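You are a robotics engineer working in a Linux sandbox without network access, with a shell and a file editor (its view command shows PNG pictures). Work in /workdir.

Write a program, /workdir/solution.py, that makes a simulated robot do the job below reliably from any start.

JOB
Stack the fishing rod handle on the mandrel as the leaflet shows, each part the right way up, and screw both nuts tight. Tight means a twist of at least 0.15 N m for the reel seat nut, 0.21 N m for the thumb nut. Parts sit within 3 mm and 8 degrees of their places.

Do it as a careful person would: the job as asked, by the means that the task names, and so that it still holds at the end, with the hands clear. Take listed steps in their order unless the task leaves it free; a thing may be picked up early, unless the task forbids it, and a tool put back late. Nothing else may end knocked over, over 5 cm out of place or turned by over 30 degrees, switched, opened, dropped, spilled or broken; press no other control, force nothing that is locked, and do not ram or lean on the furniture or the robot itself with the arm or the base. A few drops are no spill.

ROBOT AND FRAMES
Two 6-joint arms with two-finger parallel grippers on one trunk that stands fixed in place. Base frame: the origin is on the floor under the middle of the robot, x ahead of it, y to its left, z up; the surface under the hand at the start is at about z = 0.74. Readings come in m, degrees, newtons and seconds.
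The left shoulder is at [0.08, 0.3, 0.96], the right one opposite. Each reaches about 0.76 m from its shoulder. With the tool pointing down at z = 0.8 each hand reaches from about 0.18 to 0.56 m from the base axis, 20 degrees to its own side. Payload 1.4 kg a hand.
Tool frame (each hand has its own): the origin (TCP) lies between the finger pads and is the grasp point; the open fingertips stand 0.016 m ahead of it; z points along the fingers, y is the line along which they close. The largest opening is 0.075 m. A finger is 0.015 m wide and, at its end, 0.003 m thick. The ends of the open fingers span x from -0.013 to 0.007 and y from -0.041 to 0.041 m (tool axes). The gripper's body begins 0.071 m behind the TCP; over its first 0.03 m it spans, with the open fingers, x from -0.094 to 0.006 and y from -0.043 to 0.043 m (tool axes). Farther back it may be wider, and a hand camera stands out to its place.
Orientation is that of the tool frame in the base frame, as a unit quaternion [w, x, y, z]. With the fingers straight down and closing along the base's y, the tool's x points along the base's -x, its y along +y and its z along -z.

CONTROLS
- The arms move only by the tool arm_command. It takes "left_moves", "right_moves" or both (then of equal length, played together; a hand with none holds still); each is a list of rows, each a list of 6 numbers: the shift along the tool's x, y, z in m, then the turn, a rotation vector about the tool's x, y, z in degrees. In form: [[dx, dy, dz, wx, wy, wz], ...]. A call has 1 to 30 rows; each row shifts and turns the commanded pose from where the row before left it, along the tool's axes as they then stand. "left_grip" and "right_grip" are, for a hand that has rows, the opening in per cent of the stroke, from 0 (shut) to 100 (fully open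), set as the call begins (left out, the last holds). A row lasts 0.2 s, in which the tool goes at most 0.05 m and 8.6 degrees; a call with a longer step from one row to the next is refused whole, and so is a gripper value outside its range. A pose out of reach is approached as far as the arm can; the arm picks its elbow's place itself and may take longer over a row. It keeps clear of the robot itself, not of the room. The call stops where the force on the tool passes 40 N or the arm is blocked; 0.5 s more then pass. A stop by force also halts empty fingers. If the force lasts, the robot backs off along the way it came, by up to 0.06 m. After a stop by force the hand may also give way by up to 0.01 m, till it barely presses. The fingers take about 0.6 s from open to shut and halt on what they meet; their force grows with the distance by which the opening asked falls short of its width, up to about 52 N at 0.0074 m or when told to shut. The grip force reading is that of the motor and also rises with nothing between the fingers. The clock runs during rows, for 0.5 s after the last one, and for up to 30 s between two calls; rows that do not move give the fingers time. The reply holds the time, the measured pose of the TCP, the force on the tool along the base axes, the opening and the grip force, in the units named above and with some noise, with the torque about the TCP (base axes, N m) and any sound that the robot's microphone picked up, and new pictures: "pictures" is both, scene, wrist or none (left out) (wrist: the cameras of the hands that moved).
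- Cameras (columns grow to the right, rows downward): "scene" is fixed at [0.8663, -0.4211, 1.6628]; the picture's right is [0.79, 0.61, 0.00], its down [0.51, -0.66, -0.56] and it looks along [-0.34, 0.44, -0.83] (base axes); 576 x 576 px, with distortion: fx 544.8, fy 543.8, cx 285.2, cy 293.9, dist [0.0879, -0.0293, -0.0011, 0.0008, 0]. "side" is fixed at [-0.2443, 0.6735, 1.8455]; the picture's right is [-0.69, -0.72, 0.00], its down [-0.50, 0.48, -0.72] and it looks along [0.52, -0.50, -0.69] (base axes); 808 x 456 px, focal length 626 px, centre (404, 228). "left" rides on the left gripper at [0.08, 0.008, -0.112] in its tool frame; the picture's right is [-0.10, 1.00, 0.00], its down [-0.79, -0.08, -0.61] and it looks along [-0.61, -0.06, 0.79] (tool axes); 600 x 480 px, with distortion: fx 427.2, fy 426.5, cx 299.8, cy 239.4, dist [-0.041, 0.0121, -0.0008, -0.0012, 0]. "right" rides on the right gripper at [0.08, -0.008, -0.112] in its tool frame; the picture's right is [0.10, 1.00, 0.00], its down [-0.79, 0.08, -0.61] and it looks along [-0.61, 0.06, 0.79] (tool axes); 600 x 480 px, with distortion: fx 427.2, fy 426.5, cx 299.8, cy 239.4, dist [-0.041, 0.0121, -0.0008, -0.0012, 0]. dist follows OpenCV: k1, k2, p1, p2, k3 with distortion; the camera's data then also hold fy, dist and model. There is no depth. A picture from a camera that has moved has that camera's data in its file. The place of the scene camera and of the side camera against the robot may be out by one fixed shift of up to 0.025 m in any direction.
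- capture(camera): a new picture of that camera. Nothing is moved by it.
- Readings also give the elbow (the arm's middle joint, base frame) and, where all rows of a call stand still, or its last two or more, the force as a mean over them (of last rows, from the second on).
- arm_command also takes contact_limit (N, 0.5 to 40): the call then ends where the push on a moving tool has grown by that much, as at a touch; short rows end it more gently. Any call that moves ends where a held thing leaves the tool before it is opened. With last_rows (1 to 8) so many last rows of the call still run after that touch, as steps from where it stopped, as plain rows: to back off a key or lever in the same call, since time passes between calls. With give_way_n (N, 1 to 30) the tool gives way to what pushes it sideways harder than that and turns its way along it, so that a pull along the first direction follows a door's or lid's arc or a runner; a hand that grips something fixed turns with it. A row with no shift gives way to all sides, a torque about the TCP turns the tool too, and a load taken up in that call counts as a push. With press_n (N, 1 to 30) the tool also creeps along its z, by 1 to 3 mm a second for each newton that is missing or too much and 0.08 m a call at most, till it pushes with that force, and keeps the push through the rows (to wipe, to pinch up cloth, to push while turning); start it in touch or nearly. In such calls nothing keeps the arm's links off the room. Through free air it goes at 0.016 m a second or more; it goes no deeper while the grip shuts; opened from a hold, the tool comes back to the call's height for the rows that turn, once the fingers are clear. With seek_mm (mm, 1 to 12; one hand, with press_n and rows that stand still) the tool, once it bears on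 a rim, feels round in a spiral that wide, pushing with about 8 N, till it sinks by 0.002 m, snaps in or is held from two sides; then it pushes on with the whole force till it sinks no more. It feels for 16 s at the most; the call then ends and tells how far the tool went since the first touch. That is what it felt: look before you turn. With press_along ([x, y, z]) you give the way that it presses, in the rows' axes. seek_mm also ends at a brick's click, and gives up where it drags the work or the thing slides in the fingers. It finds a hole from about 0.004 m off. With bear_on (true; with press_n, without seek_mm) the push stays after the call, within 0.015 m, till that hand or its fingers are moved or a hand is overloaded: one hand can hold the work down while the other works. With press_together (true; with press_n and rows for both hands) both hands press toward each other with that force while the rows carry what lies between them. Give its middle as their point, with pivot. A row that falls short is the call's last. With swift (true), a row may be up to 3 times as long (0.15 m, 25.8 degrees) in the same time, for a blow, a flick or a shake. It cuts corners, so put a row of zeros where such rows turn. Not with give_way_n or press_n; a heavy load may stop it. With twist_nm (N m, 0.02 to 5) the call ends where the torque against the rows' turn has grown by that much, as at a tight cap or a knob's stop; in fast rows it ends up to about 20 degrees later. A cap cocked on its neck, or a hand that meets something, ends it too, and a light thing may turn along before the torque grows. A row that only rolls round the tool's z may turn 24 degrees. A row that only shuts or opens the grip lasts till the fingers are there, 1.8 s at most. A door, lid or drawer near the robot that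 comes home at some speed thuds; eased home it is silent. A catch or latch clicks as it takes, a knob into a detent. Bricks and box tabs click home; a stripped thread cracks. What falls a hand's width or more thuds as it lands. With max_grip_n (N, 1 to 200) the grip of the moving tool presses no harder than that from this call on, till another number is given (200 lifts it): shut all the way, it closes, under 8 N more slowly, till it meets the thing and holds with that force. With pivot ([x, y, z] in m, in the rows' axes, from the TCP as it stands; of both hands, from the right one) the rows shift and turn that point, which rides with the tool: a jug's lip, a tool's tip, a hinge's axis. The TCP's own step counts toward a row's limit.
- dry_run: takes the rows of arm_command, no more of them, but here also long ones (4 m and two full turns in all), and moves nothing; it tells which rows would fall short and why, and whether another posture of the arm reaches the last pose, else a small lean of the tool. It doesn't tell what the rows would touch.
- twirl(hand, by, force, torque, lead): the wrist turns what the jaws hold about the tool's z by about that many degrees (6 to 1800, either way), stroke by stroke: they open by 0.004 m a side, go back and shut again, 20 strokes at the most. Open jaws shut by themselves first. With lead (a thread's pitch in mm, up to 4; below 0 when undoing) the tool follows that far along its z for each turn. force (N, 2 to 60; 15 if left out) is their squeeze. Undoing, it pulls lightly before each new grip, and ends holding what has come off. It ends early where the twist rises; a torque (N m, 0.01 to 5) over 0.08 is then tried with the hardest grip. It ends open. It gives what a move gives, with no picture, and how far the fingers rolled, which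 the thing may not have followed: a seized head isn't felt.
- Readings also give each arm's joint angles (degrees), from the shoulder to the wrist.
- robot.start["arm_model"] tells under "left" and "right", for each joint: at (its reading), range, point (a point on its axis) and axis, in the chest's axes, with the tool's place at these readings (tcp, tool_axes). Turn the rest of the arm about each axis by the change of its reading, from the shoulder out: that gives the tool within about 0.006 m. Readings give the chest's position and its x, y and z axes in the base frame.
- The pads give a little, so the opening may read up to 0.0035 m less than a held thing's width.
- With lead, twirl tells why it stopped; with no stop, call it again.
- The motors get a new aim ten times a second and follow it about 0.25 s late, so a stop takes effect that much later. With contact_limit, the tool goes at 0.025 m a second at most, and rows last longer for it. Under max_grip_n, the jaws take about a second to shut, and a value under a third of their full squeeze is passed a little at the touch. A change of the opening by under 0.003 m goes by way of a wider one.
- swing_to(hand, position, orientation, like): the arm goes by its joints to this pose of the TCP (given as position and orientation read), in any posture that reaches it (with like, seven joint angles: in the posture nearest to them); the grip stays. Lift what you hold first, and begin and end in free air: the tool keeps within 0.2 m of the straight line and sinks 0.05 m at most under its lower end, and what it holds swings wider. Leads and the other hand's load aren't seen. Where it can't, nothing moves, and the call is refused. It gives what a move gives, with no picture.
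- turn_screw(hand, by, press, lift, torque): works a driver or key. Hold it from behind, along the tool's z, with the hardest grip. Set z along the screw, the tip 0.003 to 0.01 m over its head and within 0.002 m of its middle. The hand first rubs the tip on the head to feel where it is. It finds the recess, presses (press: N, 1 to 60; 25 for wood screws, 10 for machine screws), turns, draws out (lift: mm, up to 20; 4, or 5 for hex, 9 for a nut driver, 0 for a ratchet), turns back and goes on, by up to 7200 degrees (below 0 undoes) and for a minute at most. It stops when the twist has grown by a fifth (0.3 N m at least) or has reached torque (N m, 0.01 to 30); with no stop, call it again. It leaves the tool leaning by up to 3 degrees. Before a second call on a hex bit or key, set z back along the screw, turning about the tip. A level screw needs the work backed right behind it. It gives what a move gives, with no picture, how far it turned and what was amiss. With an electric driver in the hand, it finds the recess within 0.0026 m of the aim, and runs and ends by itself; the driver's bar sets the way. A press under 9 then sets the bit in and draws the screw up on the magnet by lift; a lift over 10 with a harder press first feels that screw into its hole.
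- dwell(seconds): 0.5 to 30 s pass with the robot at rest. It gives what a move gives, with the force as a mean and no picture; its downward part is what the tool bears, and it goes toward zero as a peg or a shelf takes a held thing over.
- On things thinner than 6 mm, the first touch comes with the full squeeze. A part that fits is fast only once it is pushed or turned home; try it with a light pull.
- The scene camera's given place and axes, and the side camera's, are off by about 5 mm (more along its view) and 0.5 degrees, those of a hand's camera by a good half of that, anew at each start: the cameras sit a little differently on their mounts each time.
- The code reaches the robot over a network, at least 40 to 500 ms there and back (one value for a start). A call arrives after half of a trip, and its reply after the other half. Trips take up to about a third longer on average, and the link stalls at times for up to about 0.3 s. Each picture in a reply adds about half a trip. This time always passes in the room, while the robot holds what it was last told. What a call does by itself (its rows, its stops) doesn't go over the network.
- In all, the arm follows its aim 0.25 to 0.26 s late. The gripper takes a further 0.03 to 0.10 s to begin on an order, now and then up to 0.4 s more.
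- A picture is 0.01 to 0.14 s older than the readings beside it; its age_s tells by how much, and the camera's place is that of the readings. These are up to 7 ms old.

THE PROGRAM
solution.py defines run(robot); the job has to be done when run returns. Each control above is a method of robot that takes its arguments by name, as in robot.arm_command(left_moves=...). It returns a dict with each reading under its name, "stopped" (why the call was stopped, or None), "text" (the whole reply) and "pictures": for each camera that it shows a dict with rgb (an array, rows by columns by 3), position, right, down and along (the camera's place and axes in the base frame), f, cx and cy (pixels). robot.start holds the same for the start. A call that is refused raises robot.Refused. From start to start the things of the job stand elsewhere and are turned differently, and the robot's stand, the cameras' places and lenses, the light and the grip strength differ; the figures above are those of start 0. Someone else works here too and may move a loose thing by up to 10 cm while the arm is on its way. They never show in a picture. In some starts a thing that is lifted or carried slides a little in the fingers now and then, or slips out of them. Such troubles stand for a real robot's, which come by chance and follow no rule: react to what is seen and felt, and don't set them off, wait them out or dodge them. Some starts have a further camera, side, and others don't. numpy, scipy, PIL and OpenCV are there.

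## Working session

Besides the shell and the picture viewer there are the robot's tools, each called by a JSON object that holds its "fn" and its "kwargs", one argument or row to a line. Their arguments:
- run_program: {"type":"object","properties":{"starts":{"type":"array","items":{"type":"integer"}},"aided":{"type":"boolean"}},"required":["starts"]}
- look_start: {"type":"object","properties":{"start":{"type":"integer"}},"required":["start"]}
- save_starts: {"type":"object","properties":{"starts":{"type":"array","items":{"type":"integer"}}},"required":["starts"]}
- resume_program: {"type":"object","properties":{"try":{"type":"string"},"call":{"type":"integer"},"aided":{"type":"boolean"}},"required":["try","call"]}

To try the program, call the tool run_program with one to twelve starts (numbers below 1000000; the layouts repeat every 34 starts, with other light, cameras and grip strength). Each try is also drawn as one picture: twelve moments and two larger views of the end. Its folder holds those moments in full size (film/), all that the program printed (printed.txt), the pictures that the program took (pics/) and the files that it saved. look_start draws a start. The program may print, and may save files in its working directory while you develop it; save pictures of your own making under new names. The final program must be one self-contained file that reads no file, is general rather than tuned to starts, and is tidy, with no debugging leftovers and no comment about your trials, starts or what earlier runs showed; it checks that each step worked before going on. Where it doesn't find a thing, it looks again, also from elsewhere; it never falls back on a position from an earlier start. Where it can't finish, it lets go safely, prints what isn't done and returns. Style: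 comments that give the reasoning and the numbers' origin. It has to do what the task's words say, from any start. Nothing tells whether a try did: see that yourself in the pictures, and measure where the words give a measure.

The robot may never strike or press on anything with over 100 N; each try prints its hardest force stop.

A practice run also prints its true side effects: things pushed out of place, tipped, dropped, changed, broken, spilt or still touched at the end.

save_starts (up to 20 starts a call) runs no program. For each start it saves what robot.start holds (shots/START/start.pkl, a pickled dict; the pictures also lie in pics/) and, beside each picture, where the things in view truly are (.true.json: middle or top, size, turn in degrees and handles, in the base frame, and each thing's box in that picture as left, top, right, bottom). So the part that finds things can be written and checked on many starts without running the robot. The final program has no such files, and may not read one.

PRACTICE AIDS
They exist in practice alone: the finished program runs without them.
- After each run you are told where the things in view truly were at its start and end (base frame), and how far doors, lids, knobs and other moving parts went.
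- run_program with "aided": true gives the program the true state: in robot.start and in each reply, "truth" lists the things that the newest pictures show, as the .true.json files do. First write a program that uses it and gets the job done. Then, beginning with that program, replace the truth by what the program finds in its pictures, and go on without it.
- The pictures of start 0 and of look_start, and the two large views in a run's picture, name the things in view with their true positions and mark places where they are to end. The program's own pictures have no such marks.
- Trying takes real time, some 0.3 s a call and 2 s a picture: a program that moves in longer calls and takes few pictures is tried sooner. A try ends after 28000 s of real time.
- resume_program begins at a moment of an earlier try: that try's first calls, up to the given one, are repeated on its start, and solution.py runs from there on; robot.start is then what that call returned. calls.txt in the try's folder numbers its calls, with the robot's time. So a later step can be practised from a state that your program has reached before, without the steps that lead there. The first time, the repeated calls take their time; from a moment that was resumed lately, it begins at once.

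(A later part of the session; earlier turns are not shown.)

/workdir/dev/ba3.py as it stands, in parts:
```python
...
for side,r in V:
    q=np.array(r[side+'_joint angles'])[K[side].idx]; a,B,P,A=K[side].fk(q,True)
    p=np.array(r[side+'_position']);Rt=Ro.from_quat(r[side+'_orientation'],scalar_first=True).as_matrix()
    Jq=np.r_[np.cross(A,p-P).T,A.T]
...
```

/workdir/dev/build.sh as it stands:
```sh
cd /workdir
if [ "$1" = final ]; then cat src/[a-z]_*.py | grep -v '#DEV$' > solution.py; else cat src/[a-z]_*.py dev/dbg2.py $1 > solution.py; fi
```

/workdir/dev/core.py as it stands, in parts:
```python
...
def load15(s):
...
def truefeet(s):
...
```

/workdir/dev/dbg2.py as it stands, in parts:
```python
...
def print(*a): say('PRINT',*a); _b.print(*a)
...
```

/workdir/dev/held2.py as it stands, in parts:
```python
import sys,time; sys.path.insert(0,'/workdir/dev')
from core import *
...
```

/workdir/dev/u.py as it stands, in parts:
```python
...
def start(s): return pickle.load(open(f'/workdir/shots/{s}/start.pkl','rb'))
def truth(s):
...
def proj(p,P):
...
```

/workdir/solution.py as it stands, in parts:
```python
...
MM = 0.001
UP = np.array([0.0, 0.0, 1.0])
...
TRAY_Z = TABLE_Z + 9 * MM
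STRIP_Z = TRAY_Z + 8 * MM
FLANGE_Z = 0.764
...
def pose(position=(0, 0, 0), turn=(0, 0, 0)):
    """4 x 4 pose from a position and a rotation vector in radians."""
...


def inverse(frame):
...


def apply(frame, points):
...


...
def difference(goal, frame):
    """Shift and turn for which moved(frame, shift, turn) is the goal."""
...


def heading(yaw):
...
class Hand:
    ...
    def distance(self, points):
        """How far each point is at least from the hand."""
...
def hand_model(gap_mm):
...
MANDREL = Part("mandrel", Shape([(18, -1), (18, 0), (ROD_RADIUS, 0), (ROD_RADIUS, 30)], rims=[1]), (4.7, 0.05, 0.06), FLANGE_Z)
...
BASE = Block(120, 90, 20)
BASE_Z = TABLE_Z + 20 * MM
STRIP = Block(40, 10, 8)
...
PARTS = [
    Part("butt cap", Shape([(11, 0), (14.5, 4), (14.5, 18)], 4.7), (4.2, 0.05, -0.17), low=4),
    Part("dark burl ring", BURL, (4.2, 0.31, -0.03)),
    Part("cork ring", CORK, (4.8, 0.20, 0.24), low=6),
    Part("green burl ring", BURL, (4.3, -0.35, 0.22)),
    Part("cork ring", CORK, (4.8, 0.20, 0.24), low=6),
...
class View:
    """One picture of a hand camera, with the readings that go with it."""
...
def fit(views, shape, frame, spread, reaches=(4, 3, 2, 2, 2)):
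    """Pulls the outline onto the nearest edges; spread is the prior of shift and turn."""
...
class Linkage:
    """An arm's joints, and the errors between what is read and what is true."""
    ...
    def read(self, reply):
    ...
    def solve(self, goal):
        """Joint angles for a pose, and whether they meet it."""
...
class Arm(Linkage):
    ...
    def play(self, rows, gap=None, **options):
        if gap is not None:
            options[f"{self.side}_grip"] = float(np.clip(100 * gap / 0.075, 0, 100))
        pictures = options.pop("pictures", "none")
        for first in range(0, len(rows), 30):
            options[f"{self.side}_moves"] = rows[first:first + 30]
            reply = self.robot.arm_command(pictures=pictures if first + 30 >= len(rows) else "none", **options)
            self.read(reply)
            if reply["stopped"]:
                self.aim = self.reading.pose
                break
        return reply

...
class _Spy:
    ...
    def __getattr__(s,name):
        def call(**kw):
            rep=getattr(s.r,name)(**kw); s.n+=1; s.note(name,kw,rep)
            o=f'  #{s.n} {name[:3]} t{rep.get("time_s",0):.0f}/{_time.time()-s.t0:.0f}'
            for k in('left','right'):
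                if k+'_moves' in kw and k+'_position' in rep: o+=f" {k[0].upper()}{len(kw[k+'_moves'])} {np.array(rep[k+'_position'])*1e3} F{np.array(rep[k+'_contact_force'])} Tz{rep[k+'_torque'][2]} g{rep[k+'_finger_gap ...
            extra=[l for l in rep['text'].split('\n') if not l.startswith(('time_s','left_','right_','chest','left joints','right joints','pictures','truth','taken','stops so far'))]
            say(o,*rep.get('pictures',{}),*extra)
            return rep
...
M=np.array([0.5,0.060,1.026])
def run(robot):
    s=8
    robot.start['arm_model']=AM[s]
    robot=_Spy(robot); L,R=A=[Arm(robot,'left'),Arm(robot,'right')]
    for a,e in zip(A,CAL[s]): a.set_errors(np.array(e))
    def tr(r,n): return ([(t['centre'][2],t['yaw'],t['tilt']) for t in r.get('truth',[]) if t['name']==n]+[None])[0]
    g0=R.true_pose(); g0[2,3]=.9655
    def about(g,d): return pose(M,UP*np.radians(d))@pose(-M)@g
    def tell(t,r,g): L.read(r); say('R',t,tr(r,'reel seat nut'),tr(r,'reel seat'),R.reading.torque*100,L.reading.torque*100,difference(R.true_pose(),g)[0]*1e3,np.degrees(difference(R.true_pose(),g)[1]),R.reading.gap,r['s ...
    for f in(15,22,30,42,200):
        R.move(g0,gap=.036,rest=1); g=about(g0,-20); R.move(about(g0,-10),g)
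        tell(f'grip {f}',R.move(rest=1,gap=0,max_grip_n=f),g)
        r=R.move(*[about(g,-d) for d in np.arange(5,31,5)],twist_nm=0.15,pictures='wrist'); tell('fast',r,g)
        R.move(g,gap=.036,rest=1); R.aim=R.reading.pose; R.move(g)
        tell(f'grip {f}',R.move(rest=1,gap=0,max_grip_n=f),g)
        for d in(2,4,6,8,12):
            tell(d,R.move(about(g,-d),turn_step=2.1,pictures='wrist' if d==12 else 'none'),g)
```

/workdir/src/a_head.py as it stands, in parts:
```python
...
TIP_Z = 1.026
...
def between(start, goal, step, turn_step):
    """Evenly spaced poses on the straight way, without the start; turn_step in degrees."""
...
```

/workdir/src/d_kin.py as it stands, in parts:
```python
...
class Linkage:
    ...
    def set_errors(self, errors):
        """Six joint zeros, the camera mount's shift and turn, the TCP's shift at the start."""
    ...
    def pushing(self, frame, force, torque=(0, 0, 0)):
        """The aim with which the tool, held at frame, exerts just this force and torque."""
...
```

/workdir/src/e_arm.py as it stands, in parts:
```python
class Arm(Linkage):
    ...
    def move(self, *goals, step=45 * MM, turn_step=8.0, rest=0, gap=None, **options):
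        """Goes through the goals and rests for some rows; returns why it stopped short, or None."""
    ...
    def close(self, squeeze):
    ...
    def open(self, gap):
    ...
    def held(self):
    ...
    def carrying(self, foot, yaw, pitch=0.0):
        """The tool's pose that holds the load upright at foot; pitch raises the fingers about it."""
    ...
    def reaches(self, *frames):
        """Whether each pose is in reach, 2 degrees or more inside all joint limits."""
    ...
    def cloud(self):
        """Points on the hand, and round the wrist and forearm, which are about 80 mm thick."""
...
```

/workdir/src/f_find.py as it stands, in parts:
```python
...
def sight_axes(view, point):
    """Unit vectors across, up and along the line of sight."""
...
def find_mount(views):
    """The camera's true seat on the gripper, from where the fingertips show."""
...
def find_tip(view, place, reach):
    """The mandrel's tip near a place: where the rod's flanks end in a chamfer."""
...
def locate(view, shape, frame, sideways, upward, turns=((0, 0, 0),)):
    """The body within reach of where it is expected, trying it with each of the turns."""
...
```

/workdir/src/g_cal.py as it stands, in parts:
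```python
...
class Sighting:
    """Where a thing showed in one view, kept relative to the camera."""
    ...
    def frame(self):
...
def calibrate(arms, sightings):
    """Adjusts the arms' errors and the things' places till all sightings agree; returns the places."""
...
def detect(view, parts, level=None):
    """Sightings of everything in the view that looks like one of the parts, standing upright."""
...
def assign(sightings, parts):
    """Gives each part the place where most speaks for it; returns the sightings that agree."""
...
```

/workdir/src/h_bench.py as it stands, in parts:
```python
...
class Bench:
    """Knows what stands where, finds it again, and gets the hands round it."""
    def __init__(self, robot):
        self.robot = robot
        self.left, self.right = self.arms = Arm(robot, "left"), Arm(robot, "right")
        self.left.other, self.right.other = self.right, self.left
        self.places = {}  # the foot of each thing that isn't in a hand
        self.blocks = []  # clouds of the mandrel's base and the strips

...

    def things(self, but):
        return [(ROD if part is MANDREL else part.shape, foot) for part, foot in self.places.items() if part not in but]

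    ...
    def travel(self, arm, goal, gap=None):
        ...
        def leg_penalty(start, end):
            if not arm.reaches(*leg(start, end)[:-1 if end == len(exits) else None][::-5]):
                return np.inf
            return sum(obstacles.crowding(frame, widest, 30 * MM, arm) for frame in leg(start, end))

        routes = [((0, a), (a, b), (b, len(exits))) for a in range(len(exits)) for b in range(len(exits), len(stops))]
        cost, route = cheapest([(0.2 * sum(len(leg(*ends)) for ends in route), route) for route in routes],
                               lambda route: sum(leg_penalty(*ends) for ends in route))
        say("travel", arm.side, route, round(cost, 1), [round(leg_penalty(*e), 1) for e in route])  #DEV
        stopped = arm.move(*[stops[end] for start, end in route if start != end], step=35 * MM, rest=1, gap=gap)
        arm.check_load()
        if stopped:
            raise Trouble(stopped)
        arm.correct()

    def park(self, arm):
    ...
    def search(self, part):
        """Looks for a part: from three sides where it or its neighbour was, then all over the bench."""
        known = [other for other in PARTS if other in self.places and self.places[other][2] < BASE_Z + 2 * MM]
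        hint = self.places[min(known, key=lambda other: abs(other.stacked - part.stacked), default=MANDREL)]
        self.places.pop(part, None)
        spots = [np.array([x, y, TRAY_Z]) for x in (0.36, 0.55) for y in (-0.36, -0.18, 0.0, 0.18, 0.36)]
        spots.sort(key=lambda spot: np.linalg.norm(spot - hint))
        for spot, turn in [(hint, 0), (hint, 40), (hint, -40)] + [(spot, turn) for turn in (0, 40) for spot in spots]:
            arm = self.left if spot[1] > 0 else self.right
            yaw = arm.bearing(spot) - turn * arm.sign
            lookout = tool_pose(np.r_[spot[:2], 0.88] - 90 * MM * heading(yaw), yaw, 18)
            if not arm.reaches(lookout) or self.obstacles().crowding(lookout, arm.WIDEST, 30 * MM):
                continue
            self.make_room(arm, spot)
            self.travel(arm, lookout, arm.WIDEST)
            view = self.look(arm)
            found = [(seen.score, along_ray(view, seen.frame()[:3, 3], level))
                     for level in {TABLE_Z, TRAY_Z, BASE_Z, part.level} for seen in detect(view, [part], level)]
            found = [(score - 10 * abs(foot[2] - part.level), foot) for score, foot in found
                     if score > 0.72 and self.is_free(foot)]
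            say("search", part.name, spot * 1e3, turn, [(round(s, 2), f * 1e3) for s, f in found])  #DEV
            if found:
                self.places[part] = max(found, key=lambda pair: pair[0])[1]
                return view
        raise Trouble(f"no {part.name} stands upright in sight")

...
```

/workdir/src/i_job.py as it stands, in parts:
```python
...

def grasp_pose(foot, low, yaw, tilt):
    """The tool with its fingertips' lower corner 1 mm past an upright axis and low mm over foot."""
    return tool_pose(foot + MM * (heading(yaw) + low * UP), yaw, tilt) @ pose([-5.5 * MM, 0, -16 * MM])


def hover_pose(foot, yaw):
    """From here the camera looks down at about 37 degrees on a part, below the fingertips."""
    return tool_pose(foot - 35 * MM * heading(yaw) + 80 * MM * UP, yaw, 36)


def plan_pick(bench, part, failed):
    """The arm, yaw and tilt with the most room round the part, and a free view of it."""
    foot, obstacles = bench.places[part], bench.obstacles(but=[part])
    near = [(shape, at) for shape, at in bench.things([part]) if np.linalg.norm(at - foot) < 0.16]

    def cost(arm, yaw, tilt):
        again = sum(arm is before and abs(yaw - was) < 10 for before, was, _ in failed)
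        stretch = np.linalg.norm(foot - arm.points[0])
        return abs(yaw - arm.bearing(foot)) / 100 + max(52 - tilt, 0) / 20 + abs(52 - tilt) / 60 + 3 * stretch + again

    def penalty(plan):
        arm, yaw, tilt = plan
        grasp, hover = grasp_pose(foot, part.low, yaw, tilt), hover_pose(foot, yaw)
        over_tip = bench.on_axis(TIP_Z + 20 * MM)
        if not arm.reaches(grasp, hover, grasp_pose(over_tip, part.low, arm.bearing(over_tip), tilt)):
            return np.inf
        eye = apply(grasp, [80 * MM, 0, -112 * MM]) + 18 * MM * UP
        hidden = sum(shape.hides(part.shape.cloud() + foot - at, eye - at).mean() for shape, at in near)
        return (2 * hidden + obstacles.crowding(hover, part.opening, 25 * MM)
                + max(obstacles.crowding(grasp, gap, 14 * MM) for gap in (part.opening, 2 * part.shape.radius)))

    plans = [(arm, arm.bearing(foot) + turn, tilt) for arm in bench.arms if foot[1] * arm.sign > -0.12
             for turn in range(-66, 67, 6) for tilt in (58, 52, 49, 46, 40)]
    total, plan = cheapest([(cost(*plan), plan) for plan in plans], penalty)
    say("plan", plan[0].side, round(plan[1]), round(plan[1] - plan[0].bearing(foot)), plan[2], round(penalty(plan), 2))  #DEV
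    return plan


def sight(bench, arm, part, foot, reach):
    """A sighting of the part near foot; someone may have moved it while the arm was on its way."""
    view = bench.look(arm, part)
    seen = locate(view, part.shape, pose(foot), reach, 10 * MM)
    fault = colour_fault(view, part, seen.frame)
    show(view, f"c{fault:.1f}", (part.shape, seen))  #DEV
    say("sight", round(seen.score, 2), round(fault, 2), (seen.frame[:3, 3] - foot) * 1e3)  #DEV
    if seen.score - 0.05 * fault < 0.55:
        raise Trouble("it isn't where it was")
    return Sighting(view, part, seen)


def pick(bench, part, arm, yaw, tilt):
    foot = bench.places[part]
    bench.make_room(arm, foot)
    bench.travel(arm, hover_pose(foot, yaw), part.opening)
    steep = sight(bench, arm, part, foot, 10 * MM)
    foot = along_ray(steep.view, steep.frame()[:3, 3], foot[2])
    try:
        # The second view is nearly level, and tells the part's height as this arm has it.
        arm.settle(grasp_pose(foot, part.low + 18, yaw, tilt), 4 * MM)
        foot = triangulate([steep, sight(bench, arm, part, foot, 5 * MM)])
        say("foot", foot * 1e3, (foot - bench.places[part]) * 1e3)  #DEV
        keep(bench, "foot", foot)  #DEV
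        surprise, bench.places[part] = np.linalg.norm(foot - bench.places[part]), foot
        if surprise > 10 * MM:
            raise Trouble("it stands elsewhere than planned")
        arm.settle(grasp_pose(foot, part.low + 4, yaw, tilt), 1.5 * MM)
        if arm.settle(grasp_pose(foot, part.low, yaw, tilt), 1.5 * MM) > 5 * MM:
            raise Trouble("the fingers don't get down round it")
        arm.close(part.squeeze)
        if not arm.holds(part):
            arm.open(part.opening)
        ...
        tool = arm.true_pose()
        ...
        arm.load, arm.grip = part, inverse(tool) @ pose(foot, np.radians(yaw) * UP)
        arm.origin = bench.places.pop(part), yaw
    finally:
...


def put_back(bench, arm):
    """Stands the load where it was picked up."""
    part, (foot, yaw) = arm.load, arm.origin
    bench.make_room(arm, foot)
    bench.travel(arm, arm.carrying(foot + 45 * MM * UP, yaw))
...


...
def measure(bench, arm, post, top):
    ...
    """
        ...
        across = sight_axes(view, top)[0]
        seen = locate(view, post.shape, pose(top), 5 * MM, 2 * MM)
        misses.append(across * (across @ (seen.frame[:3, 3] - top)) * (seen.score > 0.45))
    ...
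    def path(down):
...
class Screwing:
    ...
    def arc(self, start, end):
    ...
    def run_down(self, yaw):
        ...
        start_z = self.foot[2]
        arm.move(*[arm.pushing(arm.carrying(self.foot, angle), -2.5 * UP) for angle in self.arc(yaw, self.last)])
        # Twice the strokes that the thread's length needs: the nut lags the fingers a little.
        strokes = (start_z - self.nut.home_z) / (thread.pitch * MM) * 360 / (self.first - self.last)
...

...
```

```bash
cd /workdir && cat > dev/fake.py <<'E'
"""Crude offline stand-in for the robot: only to catch coding and planning errors."""
import sys,os,time; sys.path.insert(0,'/workdir/dev')
from u import *
s=int(sys.argv[1]); trouble=sys.argv[2] if len(sys.argv)>2 else ''
os.makedirs(f'/tmp/fake{s}',exist_ok=True); os.chdir(f'/tmp/fake{s}'); os.environ['NOLOG']='1'
exec(compile(open('/workdir/solution.py').read(),'/workdir/solution.py','exec'))
class Fake:
    class Refused(Exception): pass
    def __init__(f):
        f.start=start(s); f.K={k:Linkage(f.start,k) for k in('left','right')}; f.T={k:a.reading.pose.copy() for k,a in f.K.items()}; f.gap={k:.075 for k in f.K}
        f.cam={k:View(a,f.start['pictures'][k]).in_tool for k,a in f.K.items()}; f.held={}; f.t=0; f.P={}; f.blocks=[(BASE,pose([.5,.06,BASE_Z],UP*np.pi/2))]; f.tq={k:0 for k in f.K}; f.rng=np.random.RandomState(s); f.close=[]; f.on={}; f.done=set()
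        TR=sorted(truth(s),key=lambda t:t['centre'][1])
        for p in PARTS:
            t=[t for t in TR if t['name']==p.name]
            if not t: _b.print('no truth',p.name); sys.exit()
            t=t[0]; TR.remove(t); f.P[p]=pose([*t['centre'][:2],p.level])
            if p.level==STRIP_Z: f.blocks.append((STRIP,pose(f.P[p][:3,3],UP*np.radians(t['yaw']+90))))
        f.M=pose([.5,.06,FLANGE_Z])
    def reply(f,stopped=None):
        r=dict(time_s=f.t,stopped=stopped,text='',pictures={})
        for k,a in f.K.items():
            j,ok=a.solve(f.T[k]); J=np.zeros(7); J[a.JOINTS]=np.degrees(j)
            if not ok: f.close.append((-99,'reach',_part[0]))
            r.update({k+'_position':f.T[k][:3,3],k+'_orientation':np.roll(Rotation.from_matrix(f.T[k][:3,:3]).as_quat(),1),k+'_joint angles':J,k+'_finger_gap':f.gap[k],k+'_finger_force':0,k+'_contact_force':[0,0,0],k+'_torque':[0,0,f.tq[k]]})
        return r
    def arm_command(f,**kw):
        k='left' if 'left_moves' in kw else 'right'; o='left' if k=='right' else 'right'; rows=kw[k+'_moves']; assert 0<len(rows)<=30
        g=kw.get(k+'_grip')
        if g is not None:
            f.gap[k]=g*.00075
            if g==0:
                c=apply(f.T[k],[.0055,0,.016]); cand=[p for p,F in f.P.items() if np.linalg.norm((F[:3,3]-c)[:2])<.006 and -.0055<c[2]-F[2,3]<p.shape.height]
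                if cand:
                    p=min(cand,key=lambda p:min(abs(c[2]-f.P[p][2,3]-l*MM) for l in(p.low,2.5 if p is SEAT else p.low))); G=inverse(f.T[k])@f.P[p]; G[1,3]=0; f.held[k]=(p,G); f.gap[k]=.0166 if p is SEAT and c[2]-f.P[p][2,3]>.015 else 2*p.shape.radius
            elif k in f.held:
                p,G=f.held.pop(k); F=f.P[p]; f.tq[k]=0
                if np.linalg.norm(F[:2,3]-f.M[:2,3])<.003:
                    if not p.thread: f.P[p]=pose([.5,.06,p.home_z])
                else: f.P[p]=pose([*F[:2,3],p.level])
        f.t+=.7+.2*len(rows); stopped=None
        for r in rows:
            assert np.linalg.norm(r[:3])<=.05 and np.linalg.norm(r[3:])<=8.6
            T0=f.T[k]; f.T[k]=T0@pose(r[:3],np.radians(r[3:])); p=None
            if k in f.held:
                p,G=f.held[k]; F=f.T[k]@G
                if p.thread and p not in f.on and np.linalg.norm(F[:2,3]-f.M[:2,3])<.003 and F[2,3]<p.home_z+.0095: f.on[p]=.008
                if p in f.on:
                    f.on[p]+=difference(f.T[k],T0)[1][2]/2/np.pi*p.thread.pitch*MM*.9
                    if f.on[p]<0: f.on[p]=0; f.tq[k]+=.1; stopped='torque grew' if 'twist_nm' in kw else None
                    F=pose([.5,.06,p.home_z+f.on[p]])
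                f.P[p]=F
                if 'd' in trouble and p not in f.done and PARTS.index(p)%5==s%5 and F[2,3]>.8: f.done.add(p); del f.held[k]; f.gap[k]=0; f.P[p]=pose([*(F[:2,3]+.008),min(p.level,TRAY_Z)])
            for q,F in f.P.items():
                if 'm' in trouble and ('m',q) not in f.done and PARTS.index(q)%4==s%4 and np.linalg.norm(F[:3,3]-f.T[k][:3,3])<.05 and _part[0]==q.name and q.level!=STRIP_Z:
                    f.done.add(('m',q))
                    for _ in range(100):
                        n=F[:3,3]+.06*heading(f.rng.uniform(0,360))
                        if all(np.linalg.norm((n-G[:3,3])[:2])>.04 for G in f.P.values()) and np.linalg.norm((n-f.M[:3,3])[:2])>.1: f.P[q]=pose(n); break
            for T in between(T0,f.T[k],.01,4):
                for n,c in [(q.name,apply(F,CL[q])) for q,F in f.P.items() if q is not p and np.linalg.norm(F[:3,3]-T[:3,3])<.22 and np.linalg.norm(F[:2,3]-f.M[:2,3])>.01]+[('rod',apply(f.M,CL[ROD])),('hand',apply(f.T[o],CL['h']))]+[('block',apply(F,CL[b])) for b,F in f.blocks]:
                    d=hand_model(round(f.gap[k]/MM)).distance(apply(inverse(T),c)).min()
                    if d<.004: f.close.append((round(d*1e3,1),n,_part[0]))
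            if stopped: break
        return f.reply(stopped)
    def capture(f,camera):
        k=camera; C=f.T[k]@f.cam[k]; p=dict(f.start['pictures'][k]); p.update(position=C[:3,3],right=C[:3,0],down=C[:3,1],along=C[:3,2],dist=np.zeros(5))
        im=np.full((480,600,3),(150,190,200),np.uint8); I=inverse(C); items=[]; ring=np.array([heading(a) for a in range(0,360,10)])
        def add(P,col,d=None):
            q=apply(I,P)
            if q[:,2].min()>.01: items.append((np.linalg.norm(q.mean(0)) if d is None else d,len(items),proj(p,P),col)); return items[-1][0]
        for b,F in f.blocks:
            top=np.array([(x,y,0) for x in(-.5,.5) for y in(-.5,.5)])*b.size
            add(apply(F,np.r_[top,top-b.size[2]*UP]),(120,90,50),9); add(apply(F,top),(220,170,90),8)
        for q,sh,F in [(q,q.shape,F) for q,F in f.P.items()]+[(MANDREL,ROD,f.M)]:
            m,a,b=q.colour; g=m-(a-b)/3; col=np.exp([g+a,g,g-b])-10
            co=sh.corners.copy()
            if q is MANDREL: co[2,1]=max([0]+[G[2,3]+x.shape.height-FLANGE_Z for x,G in f.P.items() if np.linalg.norm(G[:2,3]-f.M[:2,3])<1e-6])
            if q is SEAT: co[2,1]=max([.015]+[G[2,3]+x.shape.height-F[2,3] for x,G in f.P.items() if x.shape.bore>.008 and np.linalg.norm(G[:2,3]-F[:2,3])<1e-6]); co[2,1]=min(co[2,1],.087)
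            for n,((r0,h0),(r1,h1)) in enumerate(zip(co,co[1:])):
                if h1==h0 or n==1 and q in(SEAT,MANDREL): continue
                d=add(apply(F,np.r_[ring*r0+h0*UP,ring*r1+h1*UP]),col,np.hypot(np.linalg.norm(F[:2,3]-C[:2,3]),np.clip(C[2,3],F[2,3]+h0,F[2,3]+h1)-C[2,3]))
                if d and C[2,3]>F[2,3]+h1:
                    add(apply(F,ring*r1+h1*UP),col*1.25,d)
                    if sh.bore: add(apply(F,ring*sh.bore+h1*UP),col*.4,d)
        for j in f.K:
            for P in hand_model(round(f.gap[j]/MM)).pieces[:9 if j==k else None]: add(apply(f.T[j],P),(25,25,28))
        for d,_,u,col in sorted(items,key=lambda i:(-i[0],i[1])):
            cv2.fillConvexPoly(im,cv2.convexHull((np.clip(u,-9000,9000)*16).astype(np.int32)),[float(c) for c in col],cv2.LINE_AA,4)
        p['rgb']=im; return dict(pictures={k:p},text='',stopped=None)
CL={x:getattr(x,'shape',x).cloud() for x in PARTS+[ROD,BASE,STRIP]}; CL['h']=hand_model(60).cloud()
f=Fake(); t=time.time()
if 's' not in trouble:
    def survey(b):
        b.places={p:F[:3,3].copy() for p,F in f.P.items()}; b.places[MANDREL]=f.M[:3,3].copy(); b.blocks=[apply(F,x.cloud()) for x,F in f.blocks]
        for a in b.arms: b.park(a)
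    Bench.survey=survey
run(f)
worst={}
for d,*k in f.close: worst[tuple(k)]=min(d,worst.get(tuple(k),9))
_b.print(s,'t',round(f.t),'cpu',round(time.time()-t),'calls',_S[0].n,[p.name for p in PARTS if abs(f.P[p][2,3]-p.home_z)>1e-4],{k:float(v) for k,v in worst.items()})
E
sh dev/build.sh; export OMP_NUM_THREADS=1; (timeout 500 python3 dev/fake.py 1 2>&1 | tail -20) & (timeout 500 python3 dev/fake.py 0 s 2>&1 | tail -20); wait
```

```text
Traceback (most recent call last):
  File "/workdir/dev/fake.py", line 97, in <module>
    run(f)
    ~~~^^^
  File "/workdir/solution.py", line 1482, in run
    bench.survey()
    ~~~~~~~~~~~~^^
  File "/workdir/solution.py", line 1011, in survey
    sightings += self.circle_mandrel(arm)
                 ~~~~~~~~~~~~~~~~~~~^^^^^
  File "/workdir/solution.py", line 1031, in circle_mandrel
    seen, above = find_tip(view, self.on_axis(TIP_Z), 12 * MM), TIP_Z - FLANGE_Z
                  ~~~~~~~~^^^^^^^^^^^^^^^^^^^^^^^^^^^^^^^^^^^^
  File "/workdir/solution.py", line 730, in find_tip
    for shape in (MANDREL_TIP, TIP_END, BEYOND_TIP))
                  ^^^^^^^^^^^
NameError: name 'MANDREL_TIP' is not defined
All parts are stacked and both nuts are tight.
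1 t 779 cpu 38 calls 581 [] {('reach', 'thumb nut'): -99.0}
```

```bash
cd /workdir && sed -i 's/MANDREL_TIP/TIP.shape/g' src/f_find.py && sh dev/build.sh; wc -l src/* solution.py | tail -12; export OMP_NUM_THREADS=1; (timeout 500 python3 dev/fake.py 1 > /tmp/o1 2>&1) & (timeout 500 python3 dev/fake.py 0 smd >/tmp/o0 2>&1 ); wait; tail /tmp/o0 /tmp/o1; grep -v '#' /tmp/fake1/out.txt | sed -n '1,60p' | cut -c1-150
```

```text
   234 src/a_head.py
    77 src/b_parts.py
   154 src/c_view.py
    92 src/d_kin.py
   104 src/e_arm.py
    90 src/f_find.py
   115 src/g_cal.py
   203 src/h_bench.py
   426 src/i_job.py
  1537 solution.py
  3032 total
==> /tmp/o0 <==
cork ring: it isn't where it was
red burl ring: it left the fingers
wooden insert: the fingers didn't close on it
cushion ring: it left the fingers
cushion ring: it stands elsewhere than planned
cushion ring: it stands elsewhere than planned
cushion ring: it stands elsewhere than planned
cushion ring: it stands elsewhere than planned
Stopped: five attempts failed. Not done: cushion ring, reel seat nut, tapered foregrip, winding check, clamp washer, thumb nut.
0 t 447 cpu 113 calls 387 ['cushion ring', 'reel seat nut', 'tapered foregrip', 'winding check', 'clamp washer', 'thumb nut'] {}

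==> /tmp/o1 <==
All parts are stacked and both nuts are tight.
1 t 779 cpu 40 calls 581 [] {('reach', 'thumb nut'): -99.0}
travel left ((0, 0), (0, 6), (6, 6)) 1.6 [0, np.float64(0.0), 0]
travel right ((0, 0), (0, 6), (6, 6)) 1.6 [0, np.float64(0.0), 0]
== butt cap
plan left -6 0 52 0.0
travel left ((0, 0), (0, 4), (4, 4)) 3.6 [0, np.float64(0.0), 0]
sight 0.98 0.01 [-2.8  0.4  2. ]
sight 0.88 0.0 [-1.2  0.2  0.3]
foot [569.4 250.1 749.2] [-0.6  0.1  0.2]
travel right ((0, 0), (0, 4), (4, 4)) 4.6 [0, np.float64(0.0), 0]
travel left ((0, 0), (0, 9), (9, 6)) 6.7 [0, np.float64(0.0), np.float64(1.1)]
measure [86.  87.8 75.3 55.8 65.7] [ 0.  0. -0.  0.] [ 0.9 -0.6 -0.2] [-0.8 -1.2 -0. ]
slide -3.0 6.0 261.0 0 [ 0. -0.]
slide 6.0 12.0 261.0 0 [ 0. -0.]
slide 12.0 47.9 261.0 0 [ 0.  -0.1]
slide 47.9 191.7 261.0 0 [-0. -0.]
slide 191.7 261.0 261.0 0 [-0. -0.]
home butt cap 0.75 [-1.8  1.1  0.3] 0.0
== dark burl ring
plan left -9 -18 52 0.0
travel left ((0, 3), (3, 6), (6, 6)) 6.4 [np.float64(0.1), np.float64(0.3), 0]
sight 0.98 0.0 [-2.6  0.5  2. ]
sight 0.98 0.0 [-1.3  0.3  0.4]
foot [640.5 392.1 749.2] [-0.5  0.1  0.2]
travel left ((0, 0), (0, 9), (9, 6)) 8.4 [0, np.float64(0.0), np.float64(1.2)]
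measure [83.1 87.8 93.4 58.4 75.5] [ 0.  0. -0.  0.] [ 0.7 -0.5 -0.2] [-0.8 -1.  -0. ]
slide -3.0 6.1 243.0 0 [-0. -0.]
slide 6.1 12.0 243.0 0 [ 0. -0.]
slide 12.0 48.1 243.0 0 [ 0.1 -0. ]
slide 48.1 192.4 243.0 0 [-0. -0.]
slide 192.4 243.0 243.0 0 [ 0. -0.]
home dark burl ring 0.82 [-2.   1.2  0.4] 0.0
== cork ring
plan left 2 0 52 0.0
travel left ((0, 3), (3, 6), (6, 6)) 4.4 [np.float64(0.0), np.float64(0.0), 0]
sight 0.98 0.0 [-2.1  0.   1.5]
sight 0.96 0.0 [-0.8 -0.   0.2]
foot [560.6 315.  749.1] [-0.4 -0.   0.1]
travel left ((0, 0), (0, 9), (9, 6)) 7.0 [0, np.float64(0.0), np.float64(1.0)]
measure [85.5 87.8 93.8 60.3 75.6] [ 0.  0. -0.  0.] [ 0.5 -0.3  0.2] [0.1 0.2 0. ]
slide -3.0 6.0 230.3 0 [-0. -0.]
slide 6.0 11.9 230.3 0 [-0. -0.]
slide 11.9 47.8 230.3 0 [-0. -0.]
slide 47.8 191.3 230.3 0 [-0.  0.]
slide 191.3 230.3 230.3 0 [ 0. -0.]
home cork ring 0.85 [-1.3  0.8  0.2] 0.0
== green burl ring
plan left -10 -6 52 0.03
travel left ((0, 3), (3, 6), (6, 6)) 5.1 [np.float64(0.1), np.float64(0.1), 0]
sight 0.98 0.0 [-2.7  0.6  2. ]
sight 0.98 0.0 [-1.3  0.3  0.4]
foot [658.5 263.1 749.2] [-0.5  0.1  0.2]
travel left ((0, 0), (0, 9), (9, 6)) 7.6 [0, np.float64(0.0), np.float64(1.2)]
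measure [83.5 87.8 92.8 58.4 75.1] [-0. -0. -0.  0.] [ 0.7 -0.5 -0.2] [-0.7 -1.  -0. ]
slide -3.0 6.0 204.9 0 [-0. -0.]
slide 6.0 12.1 204.9 0 [-0.  0.]
slide 12.1 48.2 204.9 0 [-0.   0.1]
slide 48.2 193.0 204.9 0 [-0. -0.]
slide 193.0 204.9 204.9 0 [0. 0.]
home green burl ring 0.82 [-1.9  1.1  0.4] 0.0
== cork ring
```

```bash
cd /workdir && python3 - <<'E'
s=open('src/i_job.py').read()
s=s.replace('''    if seen.score - 0.05 * fault < 0.55:
        raise''','''    if seen.score - 0.05 * fault < 0.55:
        bench.forget(part)
        raise''')
s=s.replace('''arm.origin = bench.places.pop(part), yaw''','''arm.origin = bench.forget(part), yaw''')
s=s.replace('''                put_back(bench, arm)
            else:
                bench.search(part)
''','''                put_back(bench, arm)
''')
s=s.replace('''def hover_pose(''','''def grip_height(part, foot):
    """The fingertips can reach below a thin part only while it lies on its strip."""
    return part.low if abs(foot[2] - STRIP_Z) < 4 * MM else max(part.low, 0.0)


def hover_pose(''')
s=s.replace('''    near = [(shape''','''    low = grip_height(part, foot)
    near = [(shape''')
s=s.replace("grasp_pose(foot, part.low, yaw, tilt), hover_pose","grasp_pose(foot, low, yaw, tilt), hover_pose").replace("grasp_pose(over_tip, part.low,","grasp_pose(over_tip, low,")
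s=s.replace('''    foot = bench.places[part]
    bench.make_room''','''    foot = bench.places[part]
    low = grip_height(part, foot)
    bench.make_room''').replace("grasp_pose(foot, part.low","grasp_pose(foot, low")
s=s.replace('''        surprise, bench.places[part] = np.linalg.norm(foot - bench.places[part]), foot
        if surprise > 10 * MM:''','''        surprise, bench.places[part] = foot - bench.places[part], foot
        if np.linalg.norm(surprise) > 10 * MM or abs(surprise[2]) > 5 * MM:''')
s=s.replace('''        arm.move(*[arm.pushing(arm.carrying(self.foot, angle), -2.5 * UP) for angle in self.arc(yaw, self.last)])
''','''        frames = [arm.carrying(self.foot, angle) for angle in self.arc(yaw, self.last)]
        arm.move(*[arm.pushing(frame, -2.5 * UP) for frame in frames if arm.reaches(frame)])
''')
open('src/i_job.py','w').write(s)
s=open('src/h_bench.py').read()
a=s.index('        known = [other'); b=s.index('        spots = [np')
s=s[:a]+'''        seen_at = {**self.last_seen, **self.places}
        hint = seen_at[min(seen_at, key=lambda other: (other is MANDREL, abs(other.stacked - part.stacked)))]
'''+s[b:]
s=s.replace('''        self.blocks = []''','''        self.last_seen = {}
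        self.blocks = []''')
s=s.replace('''    def things(self''','''    def forget(self, part):
        self.last_seen[part] = self.places.pop(part)
        return self.last_seen[part]

    def things(self''')
open('src/h_bench.py','w').write(s)
E
sed -i 's/\[round(leg_penalty(\*e), 1) for e in route\]/np.array([leg_penalty(*e) for e in route])/' src/h_bench.py
cat > dev/tipcal.py <<'E'
import sys,time; sys.path.insert(0,'/workdir/dev')
from core import *
cv2.setNumThreads(1); np.set_printoptions(precision=1)
for s in map(int,sys.argv[1:]):
    A,W=load15(s); T=truefeet(s); V=[v for v in W if v.i%14<8]; t=time.time(); arms=list(A.values())
    for a in arms:
        a.mount=find_mount([v for v in V if v.arm is a]); a.set_errors(np.r_[[0]*6,a.mount,[0]*3])
    K=PARTS+[MANDREL]; D=[detect(v,K) for v in V]
    calibrate(arms,[x for d in D for x in assign(d,K) if x.part.name!='cork ring'])
    S=assign(sum(D,[]),K); P,w=calibrate(arms,S); N=[]
    for v in W:
        if v.i%14 in(9,10,11): f,ab=find_tip(v,np.r_[P[MANDREL][:2],TIP_Z],12*MM),TIP_Z-FLANGE_Z
        elif v.i%14 in(8,12): f,ab=fit([v],ROD,locate(v,MANDREL.shape,pose(P[MANDREL]),.01,.01).frame,[2*MM]*3+[.01]*3),0.
        else: continue
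        N.append(Sighting(v,MANDREL,f,ab,True))
    P,w=calibrate(arms,S+N)
    E=np.array([P[p]-T[p] for p in P])*1e3
    R=np.array([np.array(sight_axes(x.view,P[MANDREL]+x.above*UP))[:2]@(x.frame()[:3,3]-P[MANDREL]) for x in N])*1e3
    print(s,np.median(E,0),abs(E-np.median(E,0)).max(0),'M',(P[MANDREL]-T[MANDREL])*1e3,round(time.time()-t),'\n  across',R[:,0],'\n  up',R[:,1],'w',w[-len(N):],flush=True)
E
export OMP_NUM_THREADS=1; python3 dev/tipcal.py 1 2 4 > /tmp/o1 2>&1 & python3 dev/tipcal.py 5 6 7 > /tmp/o2 2>&1; wait; cat /tmp/o1 /tmp/o2
```

```text
1 [-1.6 -0.4 -0. ] [ 9.6 64.8  0.4] M [0.2 0.3 0.3] 61 
  across [ 1.3 -0.6 -1.3 -0.8  1.1  0.5  0.2  1.2 -0.2 -1. ] 
  up [1.1 0.7 0.1 0.8 0.3 0.6 0.2 0.9 0.6 0.7] w [0.2 0.6 0.5 0.6 0.3 0.2 0.7 0.4 0.8 0.2]
2 [-3.5 -0.4 -0. ] [1.6 1.6 0.1] M [-2.4  0.2  0. ] 57 
  across [ 0.5 -0.9 -0.8 -0.3  0.5 -1.4  0.3  2.3  0.8 -2.9] 
  up [ 1.8  1.3  0.6 -1.6  1.1  1.3  0.5  1.5 -1.3  0.2] w [0.2 0.4 0.6 0.4 0.6 0.1 0.7 0.2 0.3 0.1]
4 [-3.5 -0.1  0. ] [3.1 1.8 0.2] M [-1.6 -0.1 -0.2] 56 
  across [ 0.6 -0.6 -2.3 -0.2  1.9 -0.5  2.1  2.7  0.6 -1.4] 
  up [ 0.8  7.7 -0.3  0.6 -0.1  1.4  1.   0.4 -0.7  0.6] w [0.2 0.  0.3 0.7 0.3 0.1 0.2 0.2 0.5 0.3]
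5 [-2.8  0.7 -0. ] [ 9.  65.1  0.4] M [-1.5  0.   0.4] 60 
  across [-0.1 -0.3 -0.2  0.   1.2 -0.3  2.2  1.6 -0.1 -1. ] 
  up [ 1.2  0.8  0.2  0.9  1.   2.2  1.8 -0.5  4.8  1.1] w [0.3 0.7 0.9 0.7 0.5 0.1 0.2 0.2 0.1 0.3]
6 [-2.6  0.  -0. ] [23.  61.8  0.4] M [-1.8 -0.1  0.3] 58 
  across [ 1.5 -0.1 -1.3  1.1  0.9  0.3  0.8  0.6  0.2 -1.1] 
  up [ 2.  -0.9  1.6  1.3  1.4  2.6  1.6  1.4 -0.3  2.4] w [0.2 0.6 0.3 0.4 0.4 0.1 0.4 0.4 0.8 0.2]
7 [-2.8 -1.1 -0. ] [2.6 2.  0.1] M [-0.9 -0.2  0.1] 57 
  across [ 0.3 -2.1 -2.  -0.7  1.4 -0.3  0.3 -0.   0.7 -1.4] 
  up [ 1.9  0.7  0.4  0.6  0.7  1.7  0.2  0.6 -1.6  0.9] w [0.2 0.3 0.3 0.6 0.3 0.2 0.8 0.8 0.3 0.2]
```

```bash
cd /workdir && sed -i 's/locate(view, post.shape, pose(top), 5 \* MM, 2 \* MM)/locate(view, post.shape, pose(top), 6 * MM, 2 * MM)/' src/i_job.py && sh dev/build.sh; export OMP_NUM_THREADS=1; (timeout 500 python3 dev/fake.py 6 md > /tmp/o1 2>&1;  timeout 500 python3 dev/fake.py 12 >> /tmp/o1 2>&1 ) & (timeout 500 python3 dev/fake.py 0 smd >/tmp/o0 2>&1 ); wait; tail -12 /tmp/o0; tail -14 /tmp/o1; (for s in $(seq 1 33); do python3 dev/fake.py $s | tail -1; done > /tmp/fakeall 2>&1 &)
```

```text
butt cap: it isn't where it was
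butt cap: it left the fingers
cork ring: it isn't where it was
red burl ring: it left the fingers
wooden insert: the fingers didn't close on it
wooden insert: it isn't where it was
cushion ring: it left the fingers
cushion ring: it stands elsewhere than planned
reel seat nut: it doesn't get tight
Stopped: it doesn't get tight. Not done: reel seat nut, tapered foregrip, winding check, clamp washer, thumb nut.
0 t 662 cpu 96 calls 527 ['reel seat', 'reel seat nut', 'tapered foregrip', 'winding check', 'clamp washer', 'thumb nut'] {('block', 'cushion ring'): -1.7, ('rod', 'reel seat nut'): -3.7}
dark burl ring: it left the fingers
cork ring: it isn't where it was
trim ring: it isn't where it was
trim ring: it left the fingers
reel seat nut: it left the fingers
All parts are stacked and both nuts are tight.
6 t 830 cpu 61 calls 628 [] {('block', 'thumb nut'): 3.1}
All parts are stacked and both nuts are tight.
12 t 763 cpu 47 calls 566 [] {('rod', 'butt cap'): 4.0}
```

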